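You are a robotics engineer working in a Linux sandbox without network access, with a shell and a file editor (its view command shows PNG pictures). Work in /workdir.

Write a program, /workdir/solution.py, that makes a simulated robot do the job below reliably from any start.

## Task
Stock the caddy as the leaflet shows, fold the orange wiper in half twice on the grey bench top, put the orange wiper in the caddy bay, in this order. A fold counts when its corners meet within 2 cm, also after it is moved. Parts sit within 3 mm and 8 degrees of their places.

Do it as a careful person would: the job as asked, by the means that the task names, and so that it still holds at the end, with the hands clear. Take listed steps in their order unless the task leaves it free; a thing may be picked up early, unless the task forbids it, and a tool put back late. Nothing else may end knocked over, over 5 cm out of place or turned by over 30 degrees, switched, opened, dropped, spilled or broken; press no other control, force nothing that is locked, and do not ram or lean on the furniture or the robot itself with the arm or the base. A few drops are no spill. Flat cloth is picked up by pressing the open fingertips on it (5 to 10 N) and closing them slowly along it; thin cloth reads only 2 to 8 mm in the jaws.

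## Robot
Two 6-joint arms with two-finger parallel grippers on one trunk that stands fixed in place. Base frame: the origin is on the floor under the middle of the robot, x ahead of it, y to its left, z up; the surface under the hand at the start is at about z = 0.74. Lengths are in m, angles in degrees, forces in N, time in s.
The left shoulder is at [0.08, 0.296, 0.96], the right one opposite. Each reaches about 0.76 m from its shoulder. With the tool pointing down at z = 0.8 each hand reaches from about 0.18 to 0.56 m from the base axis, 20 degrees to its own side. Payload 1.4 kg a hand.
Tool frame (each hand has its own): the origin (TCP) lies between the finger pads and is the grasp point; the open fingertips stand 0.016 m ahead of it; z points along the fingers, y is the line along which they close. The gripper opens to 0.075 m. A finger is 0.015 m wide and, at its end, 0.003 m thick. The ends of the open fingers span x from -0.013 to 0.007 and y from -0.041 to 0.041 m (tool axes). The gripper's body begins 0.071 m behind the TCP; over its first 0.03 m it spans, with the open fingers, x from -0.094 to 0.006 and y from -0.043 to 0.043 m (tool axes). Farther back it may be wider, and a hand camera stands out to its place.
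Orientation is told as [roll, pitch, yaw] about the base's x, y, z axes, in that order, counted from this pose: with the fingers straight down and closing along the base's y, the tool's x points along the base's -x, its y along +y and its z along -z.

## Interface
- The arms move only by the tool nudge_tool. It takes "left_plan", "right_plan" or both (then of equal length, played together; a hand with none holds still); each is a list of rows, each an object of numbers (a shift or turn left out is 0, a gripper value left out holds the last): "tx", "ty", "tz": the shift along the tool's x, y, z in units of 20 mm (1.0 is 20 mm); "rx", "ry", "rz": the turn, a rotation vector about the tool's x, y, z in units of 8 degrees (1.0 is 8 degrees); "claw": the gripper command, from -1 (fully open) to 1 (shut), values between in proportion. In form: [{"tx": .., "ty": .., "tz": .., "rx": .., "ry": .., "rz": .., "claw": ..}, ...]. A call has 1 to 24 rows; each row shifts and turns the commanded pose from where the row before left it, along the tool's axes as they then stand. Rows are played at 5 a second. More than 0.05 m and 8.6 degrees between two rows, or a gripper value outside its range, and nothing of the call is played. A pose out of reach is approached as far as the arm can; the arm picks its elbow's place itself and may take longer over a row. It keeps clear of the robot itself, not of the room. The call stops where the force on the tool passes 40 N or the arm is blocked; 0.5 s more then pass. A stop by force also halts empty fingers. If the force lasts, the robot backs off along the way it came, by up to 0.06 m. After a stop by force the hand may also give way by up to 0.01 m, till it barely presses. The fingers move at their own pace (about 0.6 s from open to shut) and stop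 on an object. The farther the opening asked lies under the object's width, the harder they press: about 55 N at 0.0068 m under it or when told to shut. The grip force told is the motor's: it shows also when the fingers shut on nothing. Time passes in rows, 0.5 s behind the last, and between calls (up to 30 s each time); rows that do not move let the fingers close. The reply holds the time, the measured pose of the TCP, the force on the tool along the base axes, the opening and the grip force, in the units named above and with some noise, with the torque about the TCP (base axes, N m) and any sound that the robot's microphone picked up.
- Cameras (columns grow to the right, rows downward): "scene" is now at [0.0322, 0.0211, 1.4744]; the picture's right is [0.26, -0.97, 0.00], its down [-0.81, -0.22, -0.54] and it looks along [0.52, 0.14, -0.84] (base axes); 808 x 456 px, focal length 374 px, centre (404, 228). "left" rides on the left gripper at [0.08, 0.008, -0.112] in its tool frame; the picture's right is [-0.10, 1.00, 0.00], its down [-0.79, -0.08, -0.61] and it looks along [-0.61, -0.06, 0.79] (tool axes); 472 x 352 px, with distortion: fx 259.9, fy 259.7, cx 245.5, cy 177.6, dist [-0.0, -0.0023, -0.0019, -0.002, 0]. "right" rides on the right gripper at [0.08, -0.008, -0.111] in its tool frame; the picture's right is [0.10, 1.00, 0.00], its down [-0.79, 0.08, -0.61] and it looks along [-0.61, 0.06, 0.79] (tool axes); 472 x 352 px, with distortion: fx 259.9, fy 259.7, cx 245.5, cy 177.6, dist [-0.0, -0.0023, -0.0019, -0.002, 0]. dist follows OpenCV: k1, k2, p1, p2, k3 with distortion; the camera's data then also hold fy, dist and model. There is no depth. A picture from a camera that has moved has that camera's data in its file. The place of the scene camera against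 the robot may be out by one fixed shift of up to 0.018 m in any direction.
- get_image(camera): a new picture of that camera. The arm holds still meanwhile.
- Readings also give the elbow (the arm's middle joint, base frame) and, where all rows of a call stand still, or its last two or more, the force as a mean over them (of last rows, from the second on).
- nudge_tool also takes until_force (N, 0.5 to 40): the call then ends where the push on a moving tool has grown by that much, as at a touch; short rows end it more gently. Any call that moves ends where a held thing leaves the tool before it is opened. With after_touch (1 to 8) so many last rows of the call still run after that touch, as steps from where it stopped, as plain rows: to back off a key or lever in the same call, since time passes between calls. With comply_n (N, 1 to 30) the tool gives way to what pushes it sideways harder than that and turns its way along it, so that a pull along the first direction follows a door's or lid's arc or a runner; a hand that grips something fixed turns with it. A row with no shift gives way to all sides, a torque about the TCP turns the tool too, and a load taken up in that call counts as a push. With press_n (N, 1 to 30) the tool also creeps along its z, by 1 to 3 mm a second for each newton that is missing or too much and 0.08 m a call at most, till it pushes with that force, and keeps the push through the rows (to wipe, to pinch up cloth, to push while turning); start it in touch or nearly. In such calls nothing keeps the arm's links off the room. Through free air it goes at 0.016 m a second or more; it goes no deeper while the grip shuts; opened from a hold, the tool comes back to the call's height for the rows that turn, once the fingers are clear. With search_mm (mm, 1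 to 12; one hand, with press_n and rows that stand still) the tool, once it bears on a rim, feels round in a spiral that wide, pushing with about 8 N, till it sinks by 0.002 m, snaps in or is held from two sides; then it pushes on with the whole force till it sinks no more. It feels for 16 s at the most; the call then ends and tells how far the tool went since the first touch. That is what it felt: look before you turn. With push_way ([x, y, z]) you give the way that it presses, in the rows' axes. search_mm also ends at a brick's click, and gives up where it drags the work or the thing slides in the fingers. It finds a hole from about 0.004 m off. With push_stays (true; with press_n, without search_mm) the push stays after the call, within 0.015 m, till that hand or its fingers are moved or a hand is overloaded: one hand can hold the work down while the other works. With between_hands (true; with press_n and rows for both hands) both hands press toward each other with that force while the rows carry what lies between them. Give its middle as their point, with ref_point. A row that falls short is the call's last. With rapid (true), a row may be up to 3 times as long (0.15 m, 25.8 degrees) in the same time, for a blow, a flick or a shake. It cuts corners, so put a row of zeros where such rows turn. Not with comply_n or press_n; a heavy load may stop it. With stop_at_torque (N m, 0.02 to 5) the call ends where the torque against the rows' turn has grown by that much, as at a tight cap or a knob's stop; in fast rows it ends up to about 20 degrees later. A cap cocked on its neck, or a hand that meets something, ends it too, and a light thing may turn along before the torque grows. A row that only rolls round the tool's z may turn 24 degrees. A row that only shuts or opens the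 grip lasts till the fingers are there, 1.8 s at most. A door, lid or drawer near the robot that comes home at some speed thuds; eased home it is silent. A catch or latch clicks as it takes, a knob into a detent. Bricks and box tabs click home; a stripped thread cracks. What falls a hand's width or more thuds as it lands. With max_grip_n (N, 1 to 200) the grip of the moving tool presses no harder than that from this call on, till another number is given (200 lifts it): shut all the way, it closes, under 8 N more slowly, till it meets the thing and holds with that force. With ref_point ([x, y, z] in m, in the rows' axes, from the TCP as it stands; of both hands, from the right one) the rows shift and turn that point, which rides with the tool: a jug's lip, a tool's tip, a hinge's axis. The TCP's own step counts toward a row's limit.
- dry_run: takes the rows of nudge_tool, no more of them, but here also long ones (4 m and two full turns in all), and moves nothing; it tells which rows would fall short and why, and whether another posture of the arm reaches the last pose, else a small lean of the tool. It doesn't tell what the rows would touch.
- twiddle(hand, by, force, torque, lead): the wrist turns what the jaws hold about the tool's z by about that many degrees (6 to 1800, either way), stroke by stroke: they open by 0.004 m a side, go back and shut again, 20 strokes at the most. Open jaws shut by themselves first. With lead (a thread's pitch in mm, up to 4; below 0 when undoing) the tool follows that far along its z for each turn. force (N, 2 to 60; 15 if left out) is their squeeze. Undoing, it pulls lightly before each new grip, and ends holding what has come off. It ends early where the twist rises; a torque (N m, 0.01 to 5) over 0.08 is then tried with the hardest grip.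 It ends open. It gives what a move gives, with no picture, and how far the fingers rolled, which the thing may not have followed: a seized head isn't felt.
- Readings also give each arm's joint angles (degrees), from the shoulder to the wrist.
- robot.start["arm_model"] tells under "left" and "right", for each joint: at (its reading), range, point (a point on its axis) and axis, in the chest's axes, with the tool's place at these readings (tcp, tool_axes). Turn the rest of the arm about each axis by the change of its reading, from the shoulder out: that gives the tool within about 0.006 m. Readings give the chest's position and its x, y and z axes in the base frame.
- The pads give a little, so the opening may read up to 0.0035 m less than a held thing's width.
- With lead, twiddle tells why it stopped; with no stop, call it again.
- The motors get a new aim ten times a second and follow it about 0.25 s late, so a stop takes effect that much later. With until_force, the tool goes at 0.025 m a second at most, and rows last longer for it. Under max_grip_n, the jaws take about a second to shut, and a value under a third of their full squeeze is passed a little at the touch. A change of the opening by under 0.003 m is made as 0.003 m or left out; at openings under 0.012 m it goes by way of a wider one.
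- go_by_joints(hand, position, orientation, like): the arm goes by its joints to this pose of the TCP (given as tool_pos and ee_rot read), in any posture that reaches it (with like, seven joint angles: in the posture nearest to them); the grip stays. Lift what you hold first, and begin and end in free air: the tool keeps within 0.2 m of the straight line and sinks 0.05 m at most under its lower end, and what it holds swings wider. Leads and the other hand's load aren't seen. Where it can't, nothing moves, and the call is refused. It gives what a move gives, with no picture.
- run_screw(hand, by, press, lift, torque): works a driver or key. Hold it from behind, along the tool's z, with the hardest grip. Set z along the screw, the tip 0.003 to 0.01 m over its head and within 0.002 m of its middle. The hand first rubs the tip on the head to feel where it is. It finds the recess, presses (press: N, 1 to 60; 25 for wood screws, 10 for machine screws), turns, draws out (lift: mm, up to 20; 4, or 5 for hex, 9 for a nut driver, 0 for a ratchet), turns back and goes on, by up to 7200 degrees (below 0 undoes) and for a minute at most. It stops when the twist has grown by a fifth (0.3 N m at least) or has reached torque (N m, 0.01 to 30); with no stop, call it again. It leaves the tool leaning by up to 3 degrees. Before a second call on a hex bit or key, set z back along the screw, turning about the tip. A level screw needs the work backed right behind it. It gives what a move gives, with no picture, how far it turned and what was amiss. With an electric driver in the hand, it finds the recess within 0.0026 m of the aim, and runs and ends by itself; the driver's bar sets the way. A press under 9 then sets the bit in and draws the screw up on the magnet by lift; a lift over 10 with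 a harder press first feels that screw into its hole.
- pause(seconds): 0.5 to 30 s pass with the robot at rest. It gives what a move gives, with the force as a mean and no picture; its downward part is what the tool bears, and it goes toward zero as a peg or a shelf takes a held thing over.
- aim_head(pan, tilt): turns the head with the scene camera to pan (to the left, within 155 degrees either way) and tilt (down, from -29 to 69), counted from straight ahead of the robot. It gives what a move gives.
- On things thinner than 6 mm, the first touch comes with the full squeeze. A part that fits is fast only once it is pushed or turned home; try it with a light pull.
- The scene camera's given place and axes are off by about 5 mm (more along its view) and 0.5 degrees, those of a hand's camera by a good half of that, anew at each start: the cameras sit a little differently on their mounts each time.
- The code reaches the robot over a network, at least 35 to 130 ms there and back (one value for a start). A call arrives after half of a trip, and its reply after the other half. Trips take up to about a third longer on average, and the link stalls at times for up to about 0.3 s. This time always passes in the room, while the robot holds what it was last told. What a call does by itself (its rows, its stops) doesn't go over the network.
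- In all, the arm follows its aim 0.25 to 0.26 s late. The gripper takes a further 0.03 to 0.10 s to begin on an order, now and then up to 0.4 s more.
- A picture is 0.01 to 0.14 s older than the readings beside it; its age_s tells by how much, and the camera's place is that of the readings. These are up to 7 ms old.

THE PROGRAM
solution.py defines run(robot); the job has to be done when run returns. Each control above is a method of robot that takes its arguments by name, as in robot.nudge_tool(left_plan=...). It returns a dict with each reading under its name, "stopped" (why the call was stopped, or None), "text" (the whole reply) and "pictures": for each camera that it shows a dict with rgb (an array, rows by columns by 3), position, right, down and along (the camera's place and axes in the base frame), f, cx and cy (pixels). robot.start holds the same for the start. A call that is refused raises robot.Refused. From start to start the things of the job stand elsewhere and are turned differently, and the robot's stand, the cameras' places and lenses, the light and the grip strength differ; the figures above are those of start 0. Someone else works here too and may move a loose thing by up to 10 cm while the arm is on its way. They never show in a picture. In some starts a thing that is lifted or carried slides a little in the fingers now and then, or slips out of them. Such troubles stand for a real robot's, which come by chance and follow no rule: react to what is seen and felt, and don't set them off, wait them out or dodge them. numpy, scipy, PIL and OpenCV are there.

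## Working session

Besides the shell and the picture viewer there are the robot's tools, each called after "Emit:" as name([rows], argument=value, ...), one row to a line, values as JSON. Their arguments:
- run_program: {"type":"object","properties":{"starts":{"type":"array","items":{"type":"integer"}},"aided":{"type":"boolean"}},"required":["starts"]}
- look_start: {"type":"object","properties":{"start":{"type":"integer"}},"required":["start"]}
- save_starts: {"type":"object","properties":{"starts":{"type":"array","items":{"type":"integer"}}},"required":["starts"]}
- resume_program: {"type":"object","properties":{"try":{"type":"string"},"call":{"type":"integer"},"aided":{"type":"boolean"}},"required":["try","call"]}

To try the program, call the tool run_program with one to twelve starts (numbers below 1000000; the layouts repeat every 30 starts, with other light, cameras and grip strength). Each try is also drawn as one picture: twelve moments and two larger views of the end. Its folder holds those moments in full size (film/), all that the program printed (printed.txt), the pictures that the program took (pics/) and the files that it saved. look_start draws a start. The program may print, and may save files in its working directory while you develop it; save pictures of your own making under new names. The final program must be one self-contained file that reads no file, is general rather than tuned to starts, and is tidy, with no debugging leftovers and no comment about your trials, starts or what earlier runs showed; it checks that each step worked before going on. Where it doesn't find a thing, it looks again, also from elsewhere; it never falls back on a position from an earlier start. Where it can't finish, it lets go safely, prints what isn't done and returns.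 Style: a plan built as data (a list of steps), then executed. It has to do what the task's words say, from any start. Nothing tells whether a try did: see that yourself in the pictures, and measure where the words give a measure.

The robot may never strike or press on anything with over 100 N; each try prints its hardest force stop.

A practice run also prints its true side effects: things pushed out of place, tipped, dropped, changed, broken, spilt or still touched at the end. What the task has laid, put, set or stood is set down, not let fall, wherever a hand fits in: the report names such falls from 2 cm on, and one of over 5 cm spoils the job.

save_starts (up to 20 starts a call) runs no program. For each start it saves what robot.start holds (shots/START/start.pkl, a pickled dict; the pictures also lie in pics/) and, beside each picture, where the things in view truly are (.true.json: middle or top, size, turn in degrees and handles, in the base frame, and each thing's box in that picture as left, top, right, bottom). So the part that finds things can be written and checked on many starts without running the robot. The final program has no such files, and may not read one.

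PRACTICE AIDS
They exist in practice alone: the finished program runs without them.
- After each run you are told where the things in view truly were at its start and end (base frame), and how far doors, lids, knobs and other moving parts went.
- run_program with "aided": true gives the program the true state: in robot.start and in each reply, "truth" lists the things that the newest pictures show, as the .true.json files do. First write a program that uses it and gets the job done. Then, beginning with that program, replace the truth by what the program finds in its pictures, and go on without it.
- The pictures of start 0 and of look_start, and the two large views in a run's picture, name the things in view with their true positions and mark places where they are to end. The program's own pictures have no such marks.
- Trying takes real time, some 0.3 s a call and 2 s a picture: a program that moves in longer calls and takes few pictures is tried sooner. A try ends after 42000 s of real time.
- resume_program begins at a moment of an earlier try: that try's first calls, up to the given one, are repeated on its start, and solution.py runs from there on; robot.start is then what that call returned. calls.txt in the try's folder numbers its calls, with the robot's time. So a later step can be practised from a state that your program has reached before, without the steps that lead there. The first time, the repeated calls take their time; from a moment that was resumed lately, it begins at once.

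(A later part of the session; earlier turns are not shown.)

```bash
cd /workdir/dev; sed -i 's/np.concatenate(a) for/np.concatenate(a+[np.zeros((0,3))]) for/' wc2.py; python3 wc2.py; python3 wc3.py | paste - - - | sed 's/\t[0-9]* / | /g'
```

```text
7 s C .43/.95 .33/.38 W .34/1.12 .32/.40 B -0.05 | l C .32/.81 .30/.35 W .24/.28 .25/.28 B .00 | r C .41/1.12 .30/.36 W .31/.40 .26/.31 B .03
3 s C .35/.76 .30/.36 W .23/.25 .25/.27 B -0.00 | l C .25/.58 .30/.34 W .25/.29 .26/.28 B .00 | r C .48/1.05 .33/.39 W .24/.28 .23/.26 B -0.02
29 s C .59/1.12 .34/.38 W .25/.27 .26/.28 B .02 | l C .31/.66 .34/.37 W .28/.34 .29/.32 B .01 | r C .48/1.07 .31/.36 W .29/.35 .25/.28 B .02
26 s C .77/1.05 .35/.37 W .17/.22 .20/.22 B -0.06 | l C .31/.69 .29/.35 W .15/.17 .18/.20 B -0.07 | r C .30/.88 .27/.35 W - - B -0.05
25 s C .26/.81 .28/.36 W .28/.36 .23/.25 B -0.03 | l C .28/.60 .31/.35 W .51/.62 .31/.33 B -0.04 | r C .36/.95 .29/.37 W - - B -0.02
20 s C .29/.64 .27/.33 W .21/.23 .22/.24 B -0.01 | l C .34/.86 .30/.36 W .21/.25 .22/.24 B .02 | r C .43/1.01 .30/.37 W .27/.33 .23/.26 B .02
18 s C .56/1.12 .31/.35 W .34/.43 .28/.30 B .07 | l C - - W - - B - | r C .29/1.03 .28/.35 W .35/.48 .25/.29 B .03
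17 s C .50/.86 .31/.34 W .25/.27 .25/.27 B .00 | l C .24/.54 .25/.30 W .24/.30 .23/.26 B -0.02 | r C .39/.99 .31/.38 W .19/.24 .21/.23 B -0.04
14 s C .39/.91 .32/.37 W .21/.23 .25/.27 B -0.02 | l C .30/.70 .32/.35 W .23/.26 .26/.30 B .00 | r C .46/1.14 .32/.38 W .27/.32 .25/.27 B .00
12 s C .54/.98 .34/.38 W .18/.20 .21/.24 B -0.05 | l C .28/.66 .28/.35 W .17/.18 .21/.23 B -0.07 | r C .35/1.02 .29/.36 W .25/.30 .23/.25 B .00
10 s C .24/.69 .29/.36 W .27/.40 .30/.32 B -0.03 | l C .25/.50 .29/.34 W .29/.39 .28/.31 B -0.00 | r C .36/.97 .32/.39 W .24/.28 .24/.28 B -0.03
1 s C .47/.92 .31/.35 W .26/.33 .22/.24 B -0.04 | l C .26/.62 .28/.34 W .20/.27 .23/.30 B -0.03 | r C .33/.92 .29/.35 W .22/.30 .22/.30 B -0.03
9 s C .59/1.08 .30/.35 W .23/.25 .24/.26 B -0.00 | l C .29/.64 .28/.32 W .24/.28 .24/.26 B .01 | r C .32/1.01 .29/.38 W .22/.28 .22/.25 B -0.03
8 s C .50/1.02 .32/.36 W .24/.26 .24/.26 B -0.00 | l C .27/.58 .30/.33 W .23/.27 .25/.28 B .00 | r C .39/.95 .30/.37 W .23/.28 .22/.24 B -0.02
6 s C .38/.89 .33/.39 W .19/.25 .23/.25 B -0.06 | l C .25/.50 .30/.34 W .16/.17 .22/.24 B -0.06 | r C .38/1.00 .31/.38 W .21/.25 .23/.25 B -0.04
5 s C .95/1.25 .37/.38 W .25/.31 .25/.27 B .00 | l C .34/.79 .32/.36 W .20/.24 .23/.27 B .02 | r C .49/1.19 .31/.37 W .38/.41 .26/.27 B .02
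4 s C .33/.90 .30/.34 W .27/.32 .27/.30 B .04 | l C .34/.77 .33/.36 W .25/.28 .28/.31 B .02 | r C .48/1.17 .31/.36 W .24/.29 .24/.26 B .03
22 s C .39/.99 .30/.36 W .21/.24 .23/.25 B -0.00 | l C .27/.52 .30/.33 W .27/.32 .30/.34 B -0.02 | r C .35/.80 .33/.39 W .17/.20 .21/.24 B -0.07
2 s C .53/1.12 .30/.34 W .23/.25 .23/.26 B .00 | l C .26/.68 .29/.35 W .41/.98 .32/.38 B -0.04 | r C .38/1.04 .29/.36 W .25/.30 .23/.25 B -0.01
11 s C .54/1.08 .33/.37 W .22/.32 .24/.27 B -0.01 | l C .27/.59 .30/.35 W .17/.20 .21/.24 B -0.03 | r C .32/.75 .32/.38 W .25/.29 .25/.27 B -0.03
0 s C .35/.86 .28/.34 W .16/.18 .19/.21 B -0.05 | l C .28/.64 .30/.34 W .19/.23 .22/.25 B -0.03 | r C .31/.98 .29/.36 W .23/.27 .21/.25 B -0.03
28 s C .35/.89 .27/.34 W .20/.23 .22/.25 B -0.03 | l C .24/.78 .26/.34 W .18/.24 .22/.26 B -0.03 | r C .28/.80 .28/.34 W .10/.21 .04/.05 B -0.03
27 s C .48/.83 .29/.34 W .21/.23 .23/.26 B -0.03 | l C .32/.79 .26/.33 W - - B -0.01 | r C .35/.96 .30/.36 W .21/.23 .23/.26 B -0.03
24 s C .36/.76 .28/.34 W .19/.21 .21/.22 B -0.03 | l C .04/.46 .01/.30 W - - B -0.04 | r C .54/1.15 .32/.34 W .18/.20 .21/.23 B -0.03
21 s C .38/.79 .29/.33 W .20/.23 .23/.26 B -0.02 | l C .27/.74 .27/.33 W .27/.30 .25/.27 B -0.01 | r C .33/.92 .27/.36 W .21/.22 .24/.27 B -0.04
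15 s C .45/.94 .30/.35 W .26/.30 .26/.29 B .03 | l C .34/.72 .28/.35 W .23/.27 .30/.33 B .04 | r C .36/.98 .32/.37 W .26/.29 .31/.33 B .02
23 s C .42/.92 .30/.36 W .28/.33 .27/.29 B .02 | l C .30/.70 .28/.32 W - - B .00 | r C .36/1.01 .31/.36 W .27/.29 .27/.28 B .01
19 s C .36/.86 .29/.34 W .24/.28 .26/.29 B .01 | l C .31/.91 .32/.36 W .52/.79 .32/.37 B .03 | r C .27/.89 .29/.36 W .23/.27 .25/.28 B -0.02
16 s C .41/.78 .28/.35 W .23/.25 .26/.28 B -0.01 | l C .28/.66 .27/.33 W .21/.23 .25/.27 B .00 | r C .33/.78 .26/.35 W .27/.31 .28/.33 B .01
13 s C .47/.86 .30/.34 W .23/.26 .24/.26 B .00 | l C .37/.79 .28/.33 W - - B .03 | r C .32/.74 .26/.32 W .25/.28 .25/.27 B .01
```

```bash
cd /workdir/dev; cp lib.py lib_old.py; python3 - <<'E'
from ed import *
between(W,'def wiper_cover','    warm = view.rgb','''def wiper_cover(view):
    """For each pixel the share that the wiper takes up. The bench's wooden edge is of a like colour, but narrow and paler."""
    red, green, blue = np.moveaxis(view.smooth + 5, -1, 0)
    richness = (green / blue - 1) * ((red > 2.0 * blue) & (red > 1.45 * green))
    broad = ndimage.uniform_filter(richness, 19) > 0.42
    if broad.sum() < 50:
        raise Trouble("the wiper is not seen")
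    orange = ndimage.binary_opening(richness > max(0.27, 0.35 * np.median(richness[broad])), np.ones((4, 4)))
    core = ndimage.binary_propagation(broad & orange, mask=orange)
''')
E
python3 build.py; cat > wc.py <<'E'
import glob,numpy as np,random,lib,lib_old
from multiprocessing import Pool
fs=sorted(glob.glob('../runs/21[15]_*/v*.pkl')); random.seed(1); fs=random.sample(fs,700)+glob.glob('../runs/211_start5/v125_*')+glob.glob('../runs/215_start18/v000_*')
def f(x):
    v=lib.load_view(x)
    if '215_start18' in x and 'v000' not in x or any(f'215_start{n}/' in x for n in(7,25,3,12)) and v.calls<330: return 0,0,x
    try: a=lib_old.wiper_cover(v)>0.5
    except Exception: return 0,0,x
    try: b=lib.wiper_cover(v)>0.5
    except Exception: return 9,a.sum(),x[8:]
    F=lambda m:lib.ndimage.binary_fill_holes(lib.largest_patch(m))
    a,b=F(a),F(b); return round(float((a^b).sum()/a.sum()),3),int(a.sum()),int(b.sum()),x[8:]
r=sorted(Pool(2).map(f,fs),reverse=True); print(*r[:12],sep='\n')
E
time python3 wc.py; python3 cy.py 215 | cut -c1-200
```

```text
(9, np.int64(3090), '215_start12/v105_scene.pkl')
(1.786, 473, 372, '211_start11/v003_right.pkl')
(1.755, 2547, 1922, '211_start4/v070_scene.pkl')
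(1.173, 14898, 2571, '215_start18/v000_scene.pkl')
(0.516, 21507, 10399, '215_start3/v106_left.pkl')
(0.353, 3008, 1945, '215_start1/v133_scene.pkl')
(0.337, 8638, 5730, '215_start7/v158_scene.pkl')
(0.254, 9878, 7365, '211_start4/v166_scene.pkl')
(0.254, 6237, 4651, '215_start1/v080_scene.pkl')
(0.237, 22223, 16967, '215_start17/v029_left.pkl')
(0.233, 26832, 20588, '215_start10/v164_left.pkl')
(0.232, 8891, 6825, '211_start9/v030_scene.pkl')
== 1 c118 v28 a88
   fold1 + v34 L (-8,-4,-1) R (2,17,1)
   iron1 - v45 L (-13,-11,-1) R (3,3,2) P39 l (-1,-1)(0,0)=1 r (-8,-11)(-7,-12)=14 P43 l (-2,-1)(13,11)=20 r (-4,0)(-4,-1)=4 P46 l (-3,-3)(13,11)=21 r (-5,1)(-4,-0)=5
== 1 c468 v130 a84
   fold1 + v136 L (-5,-6,-2) R (-30,-12,0) P48 l (-3,-2)(13,11)=20 r (-4,-0)(-4,-0)=4
   iron1 - v149 L (-12,-2,-8) R (-47,-3,0) P141 l (-23,-26)(-3,6)=38 r (-1,2)(0,0)=2 P145 l (-14,-22)(7,11)=39 r (-1,2)(0,0)=2 P150 l (-17,-21)(-2,3)=29 r (-1,1)(0,0)=1
== 10 c172 v47 a84
   fold1 + v53 L (-22,17,0) R (-36,8,1)
   iron1 + v60 L (-27,14,0) R (-37,11,0) P58 l (-2,-1)(0,0)=2 r (-1,1)(0,0)=1 P61 l (0,0)(1,1)=1 r (0,0)(1,-1)=2
   fold2 + v69 (-41,16,-1) (-54,-6,5) (-25,27,14) =55
   iron2 - v82 (-45,11,0) (-61,-26,6) (-52,-15,13) =67 P76 r (-27,-28)(-26,-29)=39 P79 r (-17,-14)(-16,-15)=22 P83 r (-12,-9)(-12,-10)=15
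== 10 c583 v156 a84
   fold1 + v163 L (-38,34,4) R (-38,5,-1)
   iron1 + v170 L (-36,35,0) R (-38,6,0) P168 l (0,0)(1,1)=1 r (-1,2)(0,0)=2 P171 l (0,0)(1,1)=1 r (0,0)(1,-1)=2
   fold2 - v179 L (-14,-183,7) R (-41,12,0)
== 12 c391 v102 a90
   fold1 + v108 L (1,-12,5) R (5,4,19)
   iron1 + v115 L (-3,-7,1) R (5,3,18) P113 l (-0,4)(-0,4)=4 r (-11,-0)(-10,-1)=11 P116 l (-0,3)(1,4)=4 r (-11,1)(-10,-0)=11
   fold2 + v124 (2,1,3) (-12,12,17) (-12,17,18) =28
   iron2 + v128 (1,-2,2) (-15,6,14) (-19,10,16) =27 P127 r (-3,6)(8,-8)=18 P129 r (-4,6)(8,-8)=18
   stow - v133 (1,-2,2) (-18,4,14) (-46,26,10) =55
== 14 c200 v57 a87
   fold1 + v63 L (0,3,2) R (-3,8,13)
   iron1 + v70 L (3,4,2) R (-3,7,9) P68 l (-5,-5)(0,0)=7 r (-1,-4)(-0,-5)=5 P71 l (-4,-5)(0,0)=6 r (-0,-4)(1,-5)=5
   fold2 - v70 L (3,4,2) R (-3,7,9)
   fold2 - v76 L (-9,8,-4) R (-3,8,9) P77 l (-1,-1)(0,0)=1 r (-1,-4)(-0,-5)=5
   fold2 + v92 (-4,2,3) (13,32,18) (13,41,8) =44 P84 l (-10,-2)(-8,1)=10 r (-1,-5)(0,-6)=6
   iron2 - v100 (-4,2,1) (-39,-48,9) (-40,-34,14) =62 P99 r (-0,-7)(0,-8)=8 P101 r (-3,-3)(0,-15)=15
== 14 c472 v132 a88
   fold1 + v138 L (-3,-5,0) R (4,2,17)
   iron1 + v145 L (-3,-4,-1) R (3,-2,17) P143 l (-4,-4)(0,0)=5 r (-3,-2)(-2,-2)=3 P146 l (-4,-5)(0,0)=6 r (-4,-1)(8,-6)=12
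   fold2 + v154 (1,0,13) (-6,0,18) (3,12,26) =29
   iron2 + v165 (-3,-3,8) (-4,-7,12) (2,-8,14) =16 P161 r (-28,12)(-23,3)=30 P164 r (-8,2)(-6,0)=8 P166 r (-8,1)(-7,0)=8
   stow + v170 (-1,-1,13) (-2,-4,17) (-5,10,14) =18
   bay - v170 (-1,-1,13) (-2,-4,17) (-5,10,14) =18 P173 l (3,-13)(5,-15)=16
   bay - v174 (-3,-3,9) (-2,-7,13) (-7,7,8) =16 P177 l (1,-11)(3,-13)=13
   bay + v182 (-2,-5,6) (0,-9,9) (-5,2,9) =13 P181 l (2,-10)(4,-11)=12 P183 l (1,-9)(3,-10)=11
== 17 c82 v20 a92
   fold1 + v26 L (-31,26,12) R (-5,-2,2)
   iron1 + v33 L (-30,27,11) R (-6,0,2) P31 l (-5,-7)(0,0)=9 r (-1,2)(0,0)=2 P34 l (-6,-9)(2,1)=12 r (-1,1)(0,0)=1
   fold2 - v33 L (-30,27,11) R (-6,0,2)
   fold2 - v39 L (-29,25,15) R (-6,2,-1) P40 l (-5,-6)(2,1)=11 r (-1,1)(0,0)=1
== 17 c462 v131 a84
   fold1 + v137 L (-42,26,-9) R (-23,29,7) P46 l (-7,-11)(5,4)=19 r (-1,1)(7,-4)=9 P48 l (-6,-9)(2,1)=13 r (-1,1)(7,-4)=9
   iron1 - v150 L (-39,31,-9) R (-33,35,11) P142 l (0,0)(1,1)=2 r (-20,29)(1,-1)=37 P146 l (0,0)(1,1)=1 r (-19,34)(3,-2)=42 P151 l (0,0)(0,0)=0 r (-21,36)(0,0)=42
== 20 c232 v58 a86
   fold1 + v64 L (-4,-8,11) R (3,-1,2)
   iron1 + v71 L (-5,-4,8) R (-2,0,2) P69 l (0,0)(2,4)=4 r (0,0)(0,0)=0 P72 l (-2,-2)(2,3)=6 r (0,0)(0,0)=0
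   fold2 + v80 (-3,1,0) (-1,1,8) (-4,16,11) =20
   iron2 + v87 (-3,0,1) (-3,-1,7) (-11,7,11) =17 P83 r (6,-15)(7,-16)=17 P86 r (-6,8)(0,0)=10 P88 r (-6,8)(0,0)=10
   stow + v92 (0,1,3) (8,21,8) (0,24,9) =26
   bay + v101 (2,3,2) (6,12,6) (3,7,8) =15 P95 l (-7,-15)(-5,-17)=17 P98 l (-7,-13)(-6,-13)=15 P102 l (-4,-5)(-4,-5)=7
== 25 c395 v108 a93
   fold1 + v114 L (3,-2,6) R (-17,-12,6)
   iron1 + v121 L (-2,-2,2) R (-15,-11,6) P119 l (-2,-2)(0,0)=3 r (-1,1)(0,0)=1 P122 l (-1,-1)(2,1)=4 r (-1,1)(0,0)=1
   fold2 + v130 (-16,-13,3) (-18,-15,15) (-12,4,22) =28
   iron2 + v138 (-17,-12,3) (-20,-16,10) (-10,-17,10) =27 P137 r (-10,1)(-9,0)=10 P139 r (-8,1)(-7,0)=8
   stow - v143 (-10,-36,-2) (6,-47,-2) (3,-67,-2) =67
== 26 c168 v44 a90
   fold1 + v50 L (-5,14,0) R (-38,25,-3)
   iron1 + v61 L (-7,16,0) R (-38,18,-4) P55 l (0,0)(0,0)=0 r (-1,2)(40,-24)=49 P59 l (0,0)(0,0)=0 r (-1,1)(0,0)=1 P62 l (0,0)(0,0)=0 r (-1,2)(0,0)=2
   fold2 - v70 L (23,-184,23) R (-41,21,-4)
== 26 c407 v115 a86
   fold1 + v121 L (-49,26,1) R (-5,-6,-6)
   iron1 + v128 L (-51,27,-2) R (-6,-6,-3) P126 l (-1,-1)(1,1)=2 r (-1,1)(0,0)=1 P129 l (0,0)(0,0)=0 r (-1,1)(0,0)=1
   fold2 - v128 L (-51,27,-2) R (-6,-6,-3)
   fold2 + v143 (-12,10,-4) (-11,-16,4) (18,24,2) =49 P135 l (-1,-2)(0,0)=3 r (-1,1)(0,0)=1
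   iron2 + v156 (-9,6,-3) (-4,-30,-3) (-3,-7,2) =36 P150 r (-27,-24)(-27,-24)=36 P153 r (2,-22)(3,-22)=23 P157 r (-10,-10)(-9,-11)=14
   stow + v161 (-6,7,-1) (4,-33,-1) (6,-4,3) =41
   bay - v161 (-6,7,-1) (4,-33,-1) (6,-4,3) =41 P164 l (-12,-12)(-11,-13)=17
   bay - v165 (-4,6,-2) (5,-36,-1) (11,-7,-1) =43 P168 l (-8,-13)(-7,-13)=15
   bay - v169 (-4,4,-1) (5,-38,-1) (13,-10,1) =43 P172 l (-9,-9)(-8,-10)=13
== 29 c94 v23 a93
   fold1 + v29 L (-4,-3,2) R (-2,-1,1)
   iron1 + v36 L (-4,-4,1) R (-3,2,0) P34 l (-1,-2)(4,3)=7 r (-2,1)(0,0)=3 P37 l (0,0)(4,3)=5 r (-2,1)(2,-1)=4
   fold2 - v36 L (-4,-4,1) R (-3,2,0)
   fold2 - v42 L (-4,2,1) R (-3,4,0) P43 l (0,0)(1,2)=2 r (-2,1)(2,-3)=6
   fold2 - v48 L (0,5,0) R (-3,6,0) P49 l (-0,1)(1,2)=2 r (-4,6)(0,0)=7
== 29 c453 v129 a85
   fold1 + v135 L (-54,-14,-7) R (-5,-16,3) P55 l (-5,-6)(1,2)=10 r (-2,-1)(1,-6)=6
   iron1 + v142 L (-54,-10,-7) R (-6,-17,6) P140 l (-3,-8)(0,0)=9 r (-2,1)(0,0)=3 P143 l (-3,-5)(0,0)=5 r (-2,1)(2,-1)=3
   fold2 - v151 (-12,-7,5) (3,-19,15) (-16,185,7) =205
== 3 c402 v105 a88
   fold1 + v111 L (-3,-2,3) R (-4,-4,7)
   iron1 + v118 L (-3,-3,1) R (-4,-5,6) P116 l (-2,-3)(1,1)=5 r (0,0)(0,0)=0 P119 l (-4,-5)(0,0)=6 r (0,0)(0,0)=0
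   fold2 + v127 (-5,-5,1) (-9,-24,12) (-3,-9,23) =28
   iron2 + v138 (-5,-9,-1) (-4,-35,7) (-9,-23,6) =36 P134 r (-0,-15)(1,-16)=16 P137 r (0,-9)(1,-10)=10 P139 r (-1,1)(5,-10)=12
   stow + v143 (-5,-5,1) (0,-18,6) (-5,-1,13) =19
   bay + v150 (1,-14,0) (7,-30,2) (4,-19,5) =31 P146 l (1,-12)(2,-13)=14 P149 l (2,-9)(3,-10)=10 P151 l (-0,-8)(2,-10)=10
== 7 c410 v110 a91
   fold1 + v116 L (-36,-13,0) R (-31,-46,0)
   iron1 + v127 L (-48,-11,0) R (-47,-39,1) P121 l (-1,-1)(45,49)=68 r (0,0)(0,0)=0 P125 l (-1,-1)(0,0)=1 r (0,0)(2,-1)=2 P128 l (0,0)(0,0)=0 r (-1,1)(0,0)=1
   fold2 - v136 L (24,-214,15) R (-48,-39,0)
== 7 c577 v159 a90
   fold1 + v165 L (0,0,10) R (15,19,29)
   iron1 + v172 L (-9,-4,8) R (4,2,20) P170 l (-1,-1)(0,0)=2 r (-11,0)(-11,-1)=11 P173 l (-3,-6)(0,0)=7 r (-11,-1)(-11,-1)=11
   fold2 - v172 L (-9,-4,8) R (4,2,20)
   fold2 - v178 L (-11,-11,24) R (3,4,20) P179 l (-8,-4)(-0,7)=13 r (-11,-3)(-11,-3)=12
real	0m14.624s
user	0m26.167s
sys	0m1.327s
```

```bash
cd /workdir/dev; cat > wv.py <<'E'
import glob,sys,numpy as np,cv2,lib,lib_old
rows=[]
for a in sys.argv[1:]:
    R,n=a.split(':'); v=lib.load_view(glob.glob(f'../runs/{R.replace("_","_start")}/v{int(n):03d}_*.pkl')[0]); im=np.clip(v.rgb,0,255).astype(np.uint8)[...,::-1]
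    F=lambda m:(m>0.5)*120+lib.largest_patch(m>0.5)*135
    o=F(lib_old.wiper_cover(v))
    try: b=F(lib.wiper_cover(v))
    except Exception: b=o*0
    m=np.dstack([b*0,b,o]).astype(np.uint8)
    if v.cam=='scene': im,m=im[80:344,280:634],m[80:344,280:634]
    rows.append(np.vstack([cv2.resize(x,(236,176),interpolation=cv2.INTER_AREA) for x in(im,m)]))
cv2.imwrite('../view/v.png',np.hstack(rows))
E
python3 wv.py 215_12:105 211_4:70 215_3:106 215_1:133 215_7:158 211_4:166 215_17:29
```

```text
(no output)
```

View /workdir/view/v.png

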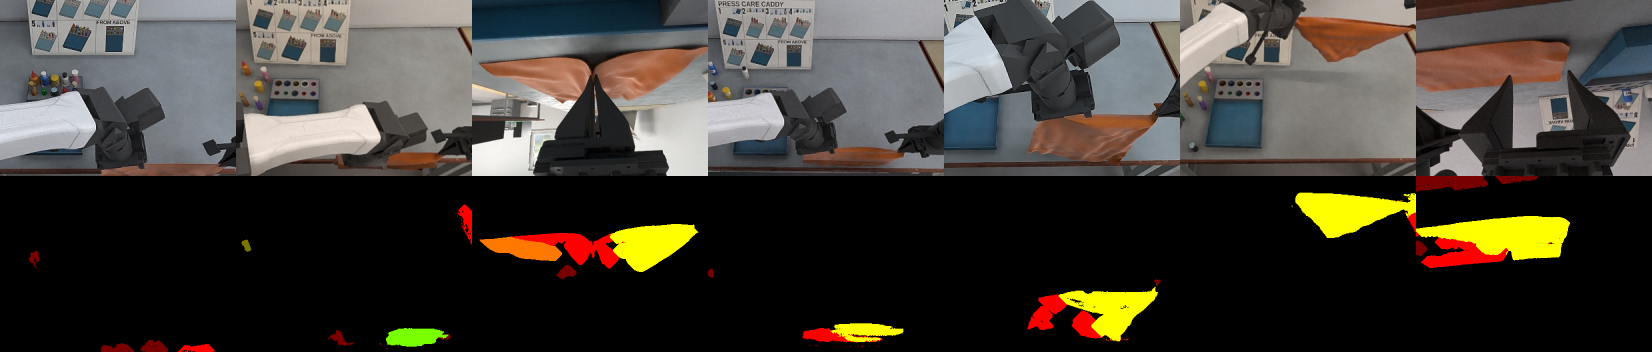

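```bash
cd /workdir/dev; python3 - <<'E'
from ed import *
sub(W,'0.5 * np.median(warm[core])','0.5 * np.median(warm[broad])')
E
python3 build.py; cat > wc.py <<'E'
import glob,numpy as np,random,lib,lib_old
from multiprocessing import Pool
fs=sorted(glob.glob('../runs/21[15]_*/v*.pkl')); random.seed(1); fs=random.sample(fs,1500)
def f(x):
    v=lib.load_view(x)
    if '215_start18' in x or any(f'215_start{n}/' in x for n in(7,25,3,12)) and v.calls<330: return 0,0,x
    if v.cam=='scene' and v.truth['orange wiper']['top_z']>0.82 or v.cam!='scene' and v.opening<0.02: return 0,0,x
    try: a=lib_old.wiper_cover(v)>0.5
    except Exception: return 0,0,x
    try: b=lib.wiper_cover(v)>0.5
    except Exception: return 9,a.sum(),x[8:]
    if v.cam!='scene':
        P=v.on_plane(np.moveaxis(np.indices(a.shape)[::-1],0,-1),0.742); near=np.linalg.norm((P-lib.tip_of(v.tool))[...,:2],axis=-1)<0.06; a&=near; b&=near
    F=lambda m:lib.ndimage.binary_fill_holes(lib.largest_patch(m))
    a,b=F(a),F(b); return round(float((a^b).sum()/(a.sum()+100)),3),int(a.sum()),int(b.sum()),x[8:]
r=sorted(Pool(2).map(f,fs),reverse=True); print(sum(x[1]>0 for x in r),*r[:10],sep='\n')
E
time python3 wc.py
```

```text
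Traceback (most recent call last):
  File "/workdir/dev/wc.py", line 16, in <module>
    r=sorted(Pool(2).map(f,fs),reverse=True); print(sum(x[1]>0 for x in r),*r[:10],sep='\n')
TypeError: '<' not supported between instances of 'int' and 'str'

real	0m22.183s
user	0m37.441s
sys	0m4.006s
```

```bash
cd /workdir/dev; sed -i 's/,reverse=True)/,key=lambda x:-x[0])/' wc.py; python3 wc.py; python3 f7.py 215 | cut -c1-150; grep -a "BEHIND" -B1 ../runs/21[15]_*/log.txt | grep -av "^--" | sed 's/..\/runs\///; s/\/log.txt.\[[0-9]*s//; s/ t[0-9.]*\]//' | paste - - | awk '{print $1,$2,$4,$8,$9,$10,$11,$12,$13,$14}'
```

```text
756
(0.182, 6316, 5146, '211_start10/v024_left.pkl')
(0.119, 5621, 4938, '211_start3/v028_right.pkl')
(0.057, 8499, 8008, '211_start2/v139_left.pkl')
(0.057, 3182, 2999, '211_start9/v076_scene.pkl')
(0.019, 3096, 3036, '211_start5/v105_scene.pkl')
(0.013, 2968, 2929, '211_start10/v090_scene.pkl')
(0.012, 5151, 5090, '211_start0/v148_scene.pkl')
(0.01, 8614, 8529, '211_start10/v119_right.pkl')
(0.01, 3325, 3291, '211_start4/v096_scene.pkl')
(0.009, 13525, 13407, '215_start17/v107_right.pkl')
1 28 u pinch L 145 134 R 145 144 drop L 121 127 R 126 133 dy -9 17 o 0.0023 0.002 hd 13 -2 hem -1 L (-8,-4,-1) R (2,17,1)
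1 130 u pinch L 139 141 R 119 114 drop L 124 134 R 121 99 dy -5 -13 o 0.002 0.0023 hd 15 16 hem 20 L (-5,-6,-2) R (-30,-12,0)
10 47 d pinch L 97 131 R 117 140 drop L 130 110 R 143 119 dy 26 10 o 0.002 0.002 hd 3 3 hem 4 L (-22,17,0) R (-36,8,1)
10 156 u pinch L 147 104 R 155 112 drop L 124 105 R 148 117 dy 39 11 o 0.0 0.006 hd 16 1 hem -1 L (-38,34,4) R (-38,5,-1)
12 102 u pinch L 141 146 R 144 129 drop L 131 133 R 127 132 dy -10 2 o 0.0023 0.0023 hd 9 10 hem 9 L (1,-12,5) R (5,4,19)
14 57 d pinch L 131 142 R 132 142 drop L 137 137 R 133 133 dy 8 4 o 0.0022 0.0022 hd 1 1 hem 1 L (0,3,2) R (-3,8,13)
14 132 u pinch L 144 130 R 142 142 drop L 132 135 R 127 133 dy -2 1 o 0.0022 0.0022 hd 9 10 hem 10 L (-3,-5,0) R (4,2,17)
17 20 u pinch L 142 114 R 149 143 drop L 127 119 R 135 133 dy 15 -7 o 0.0022 0.0022 hd 13 -2 hem -3 L (-31,26,12) R (-5,-2,2)
17 131 d pinch L 94 129 R 114 130 drop L 120 98 R 128 108 dy 25 26 o 0.0022 0.0022 hd -13 -14 hem -14 L (-42,26,-9) R (-23,29,7)
20 58 d pinch L 131 149 R 121 145 drop L 132 132 R 128 132 dy -6 -3 o 0.0022 0.0022 hd -5 -5 hem -6 L (-4,-8,11) R (3,-1,2)
25 108 d pinch L 120 136 R 148 130 drop L 132 131 R 128 121 dy -2 -13 o 0.0022 0.0022 hd 2 2 hem 2 L (3,-2,6) R (-17,-12,6)
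26 44 u pinch L 144 136 R 140 144 drop L 124 132 R 119 111 dy 12 21 o 0.0021 0.0018 hd 14 -1 hem 0 L (-5,14,0) R (-38,25,-3)
26 115 d pinch L 143 121 R 94 144 drop L 131 105 R 121 128 dy 26 -3 o 0.0018 0.0021 hd 5 5 hem 9 L (-49,26,1) R (-5,-6,-6)
29 23 u pinch L 147 141 R 149 150 drop L 136 135 R 134 135 dy 2 1 o 0.0019 0.0022 hd 7 7 hem 7 L (-4,-3,2) R (-2,-1,1)
29 129 d pinch L 121 127 R 122 144 drop L 135 90 R 132 129 dy 5 -15 o 0.0022 0.0022 hd -3 -4 hem 0 L (-54,-14,-7) R (-5,-16,3)
3 105 u pinch L 145 147 R 142 93 drop L 137 136 R 130 128 dy -1 -7 o 0.002 0.002 hd 4 4 hem 5 L (-3,-2,3) R (-4,-4,7)
7 110 d pinch L 129 144 R 123 121 drop L 148 122 R 133 109 dy -10 -45 o 0.0011 0.0021 hd -3 -3 hem -8 L (-36,-13,0) R (-31,-46,0)
7 159 u pinch L 137 105 R 125 146 drop L 129 133 R 115 131 dy 0 24 o 0.0021 0.0021 hd -6 -6 hem -4 L (0,0,10) R (15,19,29)
211_start0 c156 [0.0022] 44 0.0 [ 5. 7. 34. 38.]
211_start10 c113 [0.0025] 31 0.0 [ 1. 8. 43. 31.]
211_start11 c446 [0.0084] 126 0.99 [ 4. 4. 38. 2.]
211_start11 c467 [0.0102] 133 0.77 [ 4. 3. 33. 1.]
211_start11 c488 [0.0028] 140 0.02 [ 5. 3. 57. 40.]
211_start2 c191 [0.0034] 50 0.0 [ 9. 3. 29. 38.]
211_start2 c419 [0.0025] 107 0.0 [ 5. 9. 33. 29.]
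211_start22 c253 [0.0027] 74 0.03 [ 2. 1. 34. 23.]
211_start5 c143 [0.0024] 39 0.01 [ 1. 6. 39. 25.]
211_start5 c657 [0.0024] 175 0.0 [ 7. 1. 38. 34.]
211_start6 c169 [0.0025] 47 0.0 [ 1. 3. 54. 50.]
211_start6 c384 [0.0022] 101 0.02 [ 2. 5. 37. 32.]
211_start8 c325 [0.0021] 88 0.0 [ 1. 13. 35. 33.]
211_start8 c588 [0.0082] 156 0.23 [ 2. 1. 42. 22.]
211_start9 c178 [0.0088] 47 0.05 [ 1. 1. 36. 30.]
215_start10 c227 [0.003] 65 0.0 [ 2. 2. 55. 31.]
215_start10 c649 [0.0022] 175 0.0 [ 2. 1. 32. 1.]
215_start12 c445 [0.0031] 120 0.01 [ 1. 18. 29. 19.]
215_start14 c275 [0.0032] 81 0.53 [ 3. 12. 50. 21.]
215_start14 c296 [0.0038] 88 0.01 [ 4. 12. 35. 25.]
215_start14 c528 [0.0045] 150 0.28 [ 2. 17. 31. 25.]
215_start20 c287 [0.0022] 76 0.0 [ 1. 2. 61. 42.]
215_start25 c448 [0.0062] 126 0.17 [ 6. 13. 33. 21.]
215_start26 c233 [0.0023] 66 0.01 [ 5. 1. 26. 1.]
215_start26 c482 [0.0026] 139 0.0 [ 6. 1. 50. 28.]
215_start29 c509 [0.0022] 147 0.01 [ 1. 9. 44. 7.]
215_start3 c459 [0.004] 123 0.08 [ 7. 13. 30. 24.]
215_start7 c478 [0.0021] 132 0.08 [ 1. 2. 19. 1.]
```

```bash
cd /workdir/dev; python3 tv.py 8 0.18 200 215_1:130,136 215_10:47,53,156,163 215_17:20,26,131,137 215_25:108,114 215_26:44,50,115,121 215_29:129,135 215_7:110,116,159,165 215_20:58,64 215_14:57,63,132,138 215_3:105,111 215_12:102,108
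```

```text
(no output)
```

View /workdir/view/v.png

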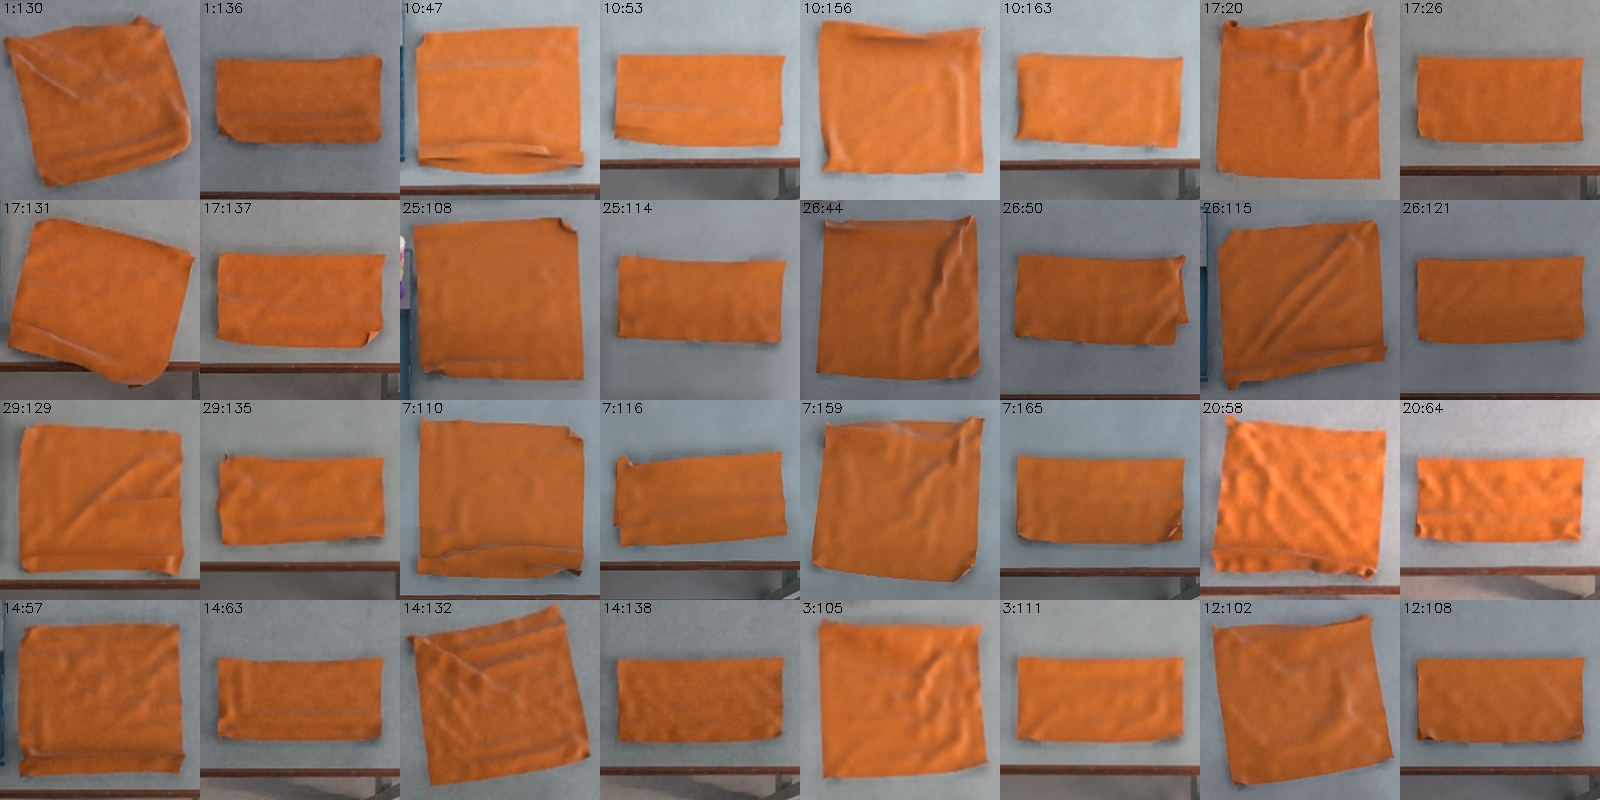

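```bash
cd /workdir/dev; cat > fb.py <<'E'
import sys,re,glob,numpy as np,subprocess
from lib import *
import lib; lib.dbg=lambda *a:None
from multiprocessing import Pool
items=[]
for run in sys.argv[1:]:
    t=subprocess.run(['python3','cy.py',run],capture_output=True,text=True).stdout
    for m in re.finditer(r'== (\d+) c\d+ v(\d+) a\d+\n +fold1 . v(\d+) .*\n +iron1 (.) v(\d+) L (\S+) R (\S+)',t):
        R=f'../runs/{run}_start{m[1]}'; log=open(R+'/log.txt').read(); i=re.search(rf'# spread [\d.]+ view {m[2]}\n',log).end(); go=re.search(r'RESULT (\w+)',log[i:])[1]
        items.append((R,go[0],int(m[2]),int(m[3]),int(m[5]),m[4],eval(m[6]),eval(m[7])))
def f(it):
    R,go,a,b,c,ok,L,Rr=it; O=lambda n,z=WIPER_Z:Outline(load_view(glob.glob(f'{R}/v{n:03d}_*.pkl')[0]),z=z)
    o=O(a); far,near=Hem.near(o,0),Hem.near(o); bl=lambda p:np.linalg.norm(o.points-p,axis=1).min()
    out=[]
    s=O(c,WIPER_Z+0.003); h=Hem.near(s); off=(s.points-h.middle)@np.c_[h.along,h.inward]
    for hand,e in(('left',L),('right',Rr)):
        t=-SIDE[hand]*off[:,0]; band=(t>h.length/2-0.07)&(t<h.length/2-0.02); dep=np.median(off[band&(off[:,1]>0.07),1])-np.median(off[band&(off[:,1]<0.07),1])
        out.append((e[0],f'{R[8:].replace("_start",":")}:{a} {hand[0]} {go} a{o.area/0.292**2:.3f} far{1e3*bl(far.corners[other(hand)]):.0f} nr{1e3*bl(near.corners[hand]):.0f} dep{1e3*dep:.0f} {e[:2]}'.replace(', ',',')))
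    return out
r=sorted(sum(Pool(2).map(f,items),[])); print(*[x[1] for x in r],sep='\n')
E
python3 fb.py 211 215 | paste - - -
```

```text
215:29:129 l d a0.894 far14 nr11 dep159 (-54,-10)	215:26:115 l d a0.911 far21 nr6 dep152 (-51,27)	215:7:110 l d a0.961 far4 nr5 dep154 (-48,-11)
215:1:130 r u a0.887 far19 nr20 dep157 (-47,-3)	215:7:110 r d a0.961 far20 nr10 dep155 (-47,-39)	215:17:131 l d a0.887 far18 nr6 dep160 (-39,31)
215:10:156 r u a0.890 far1 nr0 dep155 (-38,6)	215:26:44 r u a0.950 far2 nr15 dep155 (-38,18)	215:10:47 r d a0.886 far4 nr15 dep163 (-37,11)
215:10:156 l u a0.890 far14 nr4 dep154 (-36,35)	215:17:131 r d a0.887 far9 nr29 dep171 (-33,35)	215:17:20 l u a0.966 far2 nr13 dep152 (-30,27)
215:10:47 l d a0.886 far14 nr11 dep157 (-27,14)	211:5:159 r u a0.920 far10 nr5 dep150 (-16,-14)	211:22:58 l d a0.961 far3 nr14 dep149 (-15,-14)
211:2:91 r u a0.966 far2 nr4 dep148 (-15,-14)	215:25:108 r d a0.982 far16 nr7 dep147 (-15,-11)	211:0:76 l u a0.935 far4 nr7 dep151 (-14,-17)
211:11:110 l d a0.923 far0 nr2 dep150 (-13,-9)	211:22:112 l d a0.978 far6 nr16 dep144 (-13,-30)	211:5:23 l u a0.957 far3 nr9 dep153 (-13,-2)
215:1:28 l u a0.925 far3 nr9 dep147 (-13,-11)	211:22:31 l d a0.947 far2 nr4 dep153 (-12,-12)	215:1:130 l u a0.887 far2 nr12 dep159 (-12,-2)
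211:6:85 l u a0.972 far10 nr6 dep150 (-11,20)	211:0:28 r d a0.987 far5 nr12 dep149 (-9,9)	215:7:159 l u a0.947 far1 nr11 dep152 (-9,-4)
211:5:125 l d a0.902 far8 nr2 dep148 (-7,-21)	211:6:85 r u a0.972 far1 nr7 dep149 (-7,6)	211:9:31 l u a0.941 far5 nr3 dep149 (-7,-1)
215:26:44 l u a0.950 far2 nr7 dep149 (-7,16)	211:11:42 l d a0.924 far8 nr3 dep147 (-6,-19)	215:17:20 r u a0.966 far4 nr7 dep152 (-6,0)
215:26:115 r d a0.911 far7 nr0 dep150 (-6,-6)	215:29:129 r d a0.894 far5 nr5 dep142 (-6,-17)	211:8:140 r u a0.996 far3 nr5 dep149 (-5,3)
215:20:58 l d a0.913 far4 nr8 dep147 (-5,-4)	211:4:67 l d a0.909 far0 nr5 dep149 (-4,-20)	211:9:31 r u a0.941 far4 nr4 dep147 (-4,3)
215:29:23 l u a0.978 far1 nr6 dep151 (-4,-4)	215:3:105 r u a0.930 far4 nr12 dep144 (-4,-5)	211:5:23 r u a0.957 far6 nr5 dep152 (-3,-2)
211:6:31 l d a0.955 far3 nr3 dep151 (-3,-2)	215:12:102 l u a0.947 far5 nr11 dep149 (-3,-7)	215:14:132 l u a0.928 far3 nr6 dep148 (-3,-4)
215:14:57 r d a0.922 far5 nr7 dep144 (-3,7)	215:29:23 r u a0.978 far5 nr8 dep149 (-3,2)	215:3:105 l u a0.930 far6 nr6 dep149 (-3,-3)
211:10:15 r u a0.966 far5 nr8 dep143 (-2,-1)	211:22:58 r d a0.961 far3 nr3 dep150 (-2,-4)	211:2:91 l u a0.966 far2 nr4 dep149 (-2,-5)
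211:8:72 l d a1.016 far5 nr12 dep150 (-2,-1)	215:20:58 r d a0.913 far1 nr5 dep148 (-2,0)	215:25:108 l d a0.982 far5 nr10 dep148 (-2,-2)
211:2:34 r d a0.950 far8 nr17 dep148 (-1,13)	211:8:140 l u a0.996 far9 nr7 dep148 (0,3)	211:8:72 r d a1.016 far9 nr8 dep150 (0,5)
211:10:15 l u a0.966 far9 nr6 dep145 (1,-3)	211:5:159 l u a0.920 far6 nr15 dep150 (3,-14)	211:6:31 r d a0.955 far4 nr9 dep146 (3,7)
215:14:132 r u a0.928 far4 nr12 dep146 (3,-2)	215:14:57 l d a0.922 far15 nr3 dep143 (3,4)	215:1:28 r u a0.925 far6 nr9 dep149 (3,3)
215:7:159 r u a0.947 far3 nr28 dep152 (4,2)	215:12:102 r u a0.947 far6 nr11 dep148 (5,3)	211:2:34 l d a0.950 far8 nr0 dep148 (8,6)
211:0:28 l d a0.987 far3 nr9 dep145 (11,5)	211:0:76 r u a0.935 far0 nr9 dep147 (11,-12)	211:22:112 r d a0.978 far3 nr8 dep146 (11,-18)
211:11:110 r d a0.923 far0 nr13 dep144 (17,19)	211:22:170 l d a0.980 far9 nr10 dep157 (17,-8)	211:22:31 r d a0.947 far4 nr9 dep145 (18,-12)
211:4:67 r d a0.909 far6 nr7 dep135 (21,-21)	211:5:125 r d a0.902 far4 nr4 dep153 (26,-20)	211:22:170 r d a0.980 far6 nr15 dep159 (35,-2)
211:11:42 r d a0.924 far17 nr1 dep159 (36,-19)		
```

```bash
cd /workdir/dev; cat > g2.py <<'E'
import sys,re,glob,numpy as np
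for run in sys.argv[1:]:
  for R in sorted(glob.glob(f'../runs/{run}_*')):
    t=open(R+'/log.txt').read()
    for m in re.finditer(r'chosen \S+ \[\((\S+), (\S+), .*\n(?:.*track.*\n)*.*edge off left \[(.*)\]\n.*ST taking L (\S+) .*\n.*touch .*?\(\[(.*?)\]\), array\(\[(.*?)\].*\n.* c(\d+) .*wiper closed (\[\[.*\]\]).*\n.*closed \[(.*)\]',t):
        fs=sorted(glob.glob(R+'/v*_right.pkl')); import pickle
        n=[f[-13:-10] for f in fs if abs(pickle.load(open(f,'rb'))['calls']-int(m[7]))<=0]
        c=np.array(eval(m[8])); c=c[np.argsort(c[:,1])[2:]]; c=c[np.argsort(c[:,2])]
        e=[None if x is None else round(1e3*x) for x in eval('['+m[3]+']')]
        print(R[8:].replace('_start',':'),*n,'hd',m[1],m[2],'L',m[4],'edge',*e,'miss',m[5].replace(' ',''),'F',m[6].replace(' ',''),'z',np.round(1e3*(c[:,2]-0.74)),'open',m[9])
E
python3 g2.py 211 215
```

```text
211:0 043 hd -4 0 L (11,5,3) edge -2 6 miss 0.,-0.5,-2.4 F 0.2,-0.1,6.4 z [34. 38.] open 0.0022
211:10 030 hd -1 0 L (1,-3,2) edge -2 3 miss -1.,-1.2,-1.5 F -0.2,-1.1,8. z [31. 43.] open 0.0025
211:11 125 hd -2 0 L (-13,-9,4) edge 0 4 miss -1.3,-0.9,-1. F -0.6,-0.9,5.4 z [ 2. 37.] open 0.0084
211:11 132 hd 0 0 L (-6,-3,6) edge -2 3 miss -2.2,-0.5,-1. F 0.2,-0.8,4.9 z [ 1. 33.] open 0.0102
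211:11 139 hd -2 0 L (-1,1,8) edge -1 5 miss 0.6,-0.9,-1.1 F -0.3,-1.9,5.7 z [40. 57.] open 0.0028
211:2 049 hd -1 0 L (8,6,5) edge -1 5 miss -1.2,-1.,-2.5 F 0.1,-0.8,4.5 z [29. 38.] open 0.0034
211:2 106 hd -1 0 L (-2,-5,0) edge 0 3 miss -1.4,-0.2,-2.5 F 0.3,0.8,6. z [29. 33.] open 0.0025
211:22 073 hd -1 0 L (-15,-14,15) edge 1 5 miss -0.5,-1.,-0.9 F -0.4,-0.7,5.3 z [23. 34.] open 0.0027
211:5 038 hd -1 0 L (-13,-2,-1) edge -1 3 miss 0.8,-0.9,-1.7 F 0.4,-0.6,7.1 z [25. 39.] open 0.0024
211:5 174 hd -2 0 L (3,-14,16) edge -1 5 miss -3.1,-0.6,-1.8 F -0.1,-1.4,4.9 z [34. 38.] open 0.0024
211:6 046 hd -1 0 L (-3,-2,1) edge -3 7 miss 0.9,-0.3,-2.7 F -1.5,-1.3,4.8 z [50. 54.] open 0.0025
211:6 100 hd -3 0 L (-11,20,-4) edge -3 6 miss -1.5,-2.7,-2.5 F -0.8,-1.2,6.6 z [32. 37.] open 0.0022
211:8 087 hd -2 0 L (-2,-1,4) edge 0 3 miss 0.3,0.,-2.3 F -0.1,0.5,7.3 z [33. 35.] open 0.0021
211:8 155 hd -2 0 L (0,3,3) edge 0 4 miss 0.8,-1.6,-2.6 F 0.4,0.,7.5 z [22. 42.] open 0.0082
211:9 046 hd -1 0 L (-7,-1,0) edge 0 -1 miss -0.8,-1.5,-1.1 F -0.8,-0.7,6.6 z [30. 36.] open 0.0088
215:10 064 hd -3 0 L (-27,14,0) edge -2 5 miss -0.3,-0.7,-1.2 F -0.1,-0.9,6.7 z [31. 55.] open 0.003
215:10 174 hd 2 0 L (-36,35,0) edge -2 0 miss 0.6,0.1,-1.3 F -0.1,-0.3,6.1 z [ 1. 32.] open 0.0022
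215:12 119 hd 1 0 L (-3,-7,1) edge -1 2 miss -1.1,-1.5,-1.7 F 1.3,-0.4,6.3 z [19. 29.] open 0.0031
215:14 074 hd -1 0 L (3,4,2) edge -1 2 miss -1.5,-0.9,-1.8 F -0.9,-0.2,4.2 z [33. 36.] open 0.0074
215:14 080 hd 4 0 L (-9,8,-4) edge -1 0 miss -0.4,0.1,-2. F -0.1,-0.4,5.8 z [21. 50.] open 0.0032
215:14 087 hd 4 0 L (4,-1,3) edge -5 0 miss -2.4,-0.9,-1.8 F 0.3,0.2,5.8 z [25. 35.] open 0.0038
215:14 149 hd 1 0 L (-3,-4,-1) edge -2 3 miss 0.1,1.,-2. F -0.2,-1.,5.4 z [25. 31.] open 0.0045
215:17 037 hd 1 0 L (-30,27,11) edge -1 4 miss -1.6,-1.7,-1.4 F -0.8,-0.3,5.7 z [ 7. 54.] open 0.0073
215:17 043 hd 3 0 L (-29,25,15) edge -3 3 miss -0.5,-0.6,-1.7 F -0.1,0.4,6. z [ 7. 54.] open 0.01
215:20 075 hd -2 0 L (-5,-4,8) edge -3 5 miss -0.2,-0.3,-0.8 F -0.8,-0.5,6.6 z [42. 61.] open 0.0022
215:25 125 hd -2 0 L (-2,-2,2) edge 0 3 miss -1.3,-1.4,-2.3 F -0.6,-0.7,5.9 z [21. 33.] open 0.0062
215:26 065 hd -2 0 L (-7,16,0) edge -1 1 miss 0.4,-1.2,-1.1 F 0.,-1.3,6.8 z [ 1. 26.] open 0.0023
215:26 132 hd 0 0 L (-51,27,-2) edge -2 2 miss -1.7,-2.2,-1. F -1.6,-1.,7.3 z [21. 31.] open 0.0096
215:26 138 hd -1 0 L (-37,20,-8) edge -2 2 miss 0.2,-0.7,-1.5 F 0.8,-0.5,5.8 z [28. 50.] open 0.0026
215:29 040 hd 0 0 L (-4,-4,1) edge -1 1 miss -0.2,-0.4,-1.1 F -1.6,-1.3,5. z [20. 35.] open 0.0096
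215:29 046 hd 3 0 L (-4,2,1) edge -2 1 miss 1.3,0.8,-1.2 F -0.4,-0.1,7.4 z [20. 28.] open 0.0098
215:29 052 hd 3 0 L (0,5,0) edge -2 0 miss -0.9,0.4,-0.9 F 1.,0.1,8.3 z [18. 29.] open 0.0096
215:29 146 hd 1 0 L (-54,-10,-7) edge 0 4 miss -1.9,-1.6,-0.9 F 0.3,-0.2,6.2 z [ 7. 44.] open 0.0022
215:3 122 hd -1 0 L (-3,-3,1) edge -1 3 miss 0.1,-2.2,-2.2 F -0.5,-0.7,5.3 z [24. 30.] open 0.004
215:7 131 hd 2 0 L (-48,-11,0) edge -1 2 miss -0.9,-0.9,-1.2 F -0.2,0.1,4.1 z [ 1. 19.] open 0.0021
215:7 176 hd -1 0 L (-9,-4,8) edge -3 6 miss -0.5,-2.6,-1.4 F -1.1,0.,5.6 z [30. 52.] open 0.0082
215:7 182 hd 8 0 L (-11,-11,24) edge -4 2 miss -0.4,-0.7,-1.4 F -0.2,-2.,5.5 z [26. 54.] open 0.0086
```

```bash
cd /workdir/dev; cat > cr.py <<'E'
import glob,sys,numpy as np,cv2
from lib import *
cols=int(sys.argv[1]); ims=[]
for a in sys.argv[2:]:
  R,ns=a.split(':')
  for n in ns.split(','):
    v=load_view(glob.glob(f'../runs/{R.replace("_","_start")}/v{int(n):03d}_*.pkl')[0]); im=np.clip(v.rgb*1.1,0,255).astype(np.uint8)[...,::-1].copy()
    if 'orange wiper' in v.truth:
      for p in v.project(np.array(v.truth['orange wiper']['own_corners'])):
        if np.abs(p).max()<2000: cv2.circle(im,tuple(p.astype(int).tolist()),3,(255,255,0),-1)
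    u,w=v.project(tip_of(v.tool)).astype(int); im=cv2.getRectSubPix(im,(260,230),(float(u),float(w+25))); im=cv2.resize(im,(221,196),interpolation=cv2.INTER_AREA)
    cv2.putText(im,f'{R[4:]}:{n} {1e3*v.opening:.1f}',(2,190),0,0.45,(0,0,0)); ims.append(im)
while len(ims)%cols: ims.append(ims[0]*0)
cv2.imwrite('../view/v.png',np.vstack([np.hstack(ims[i:i+cols]) for i in range(0,len(ims),cols)]))
E
python3 cr.py 7 211_10:30 211_6:46 215_20:75 211_8:87 215_3:122 215_14:149 215_25:125 211_8:155 211_9:46 215_14:74 215_29:39,40 215_7:176 211_11:125 215_26:64,65 215_10:174 215_29:146 215_7:131 215_17:37 215_14:80
```

```text
(no output)
```

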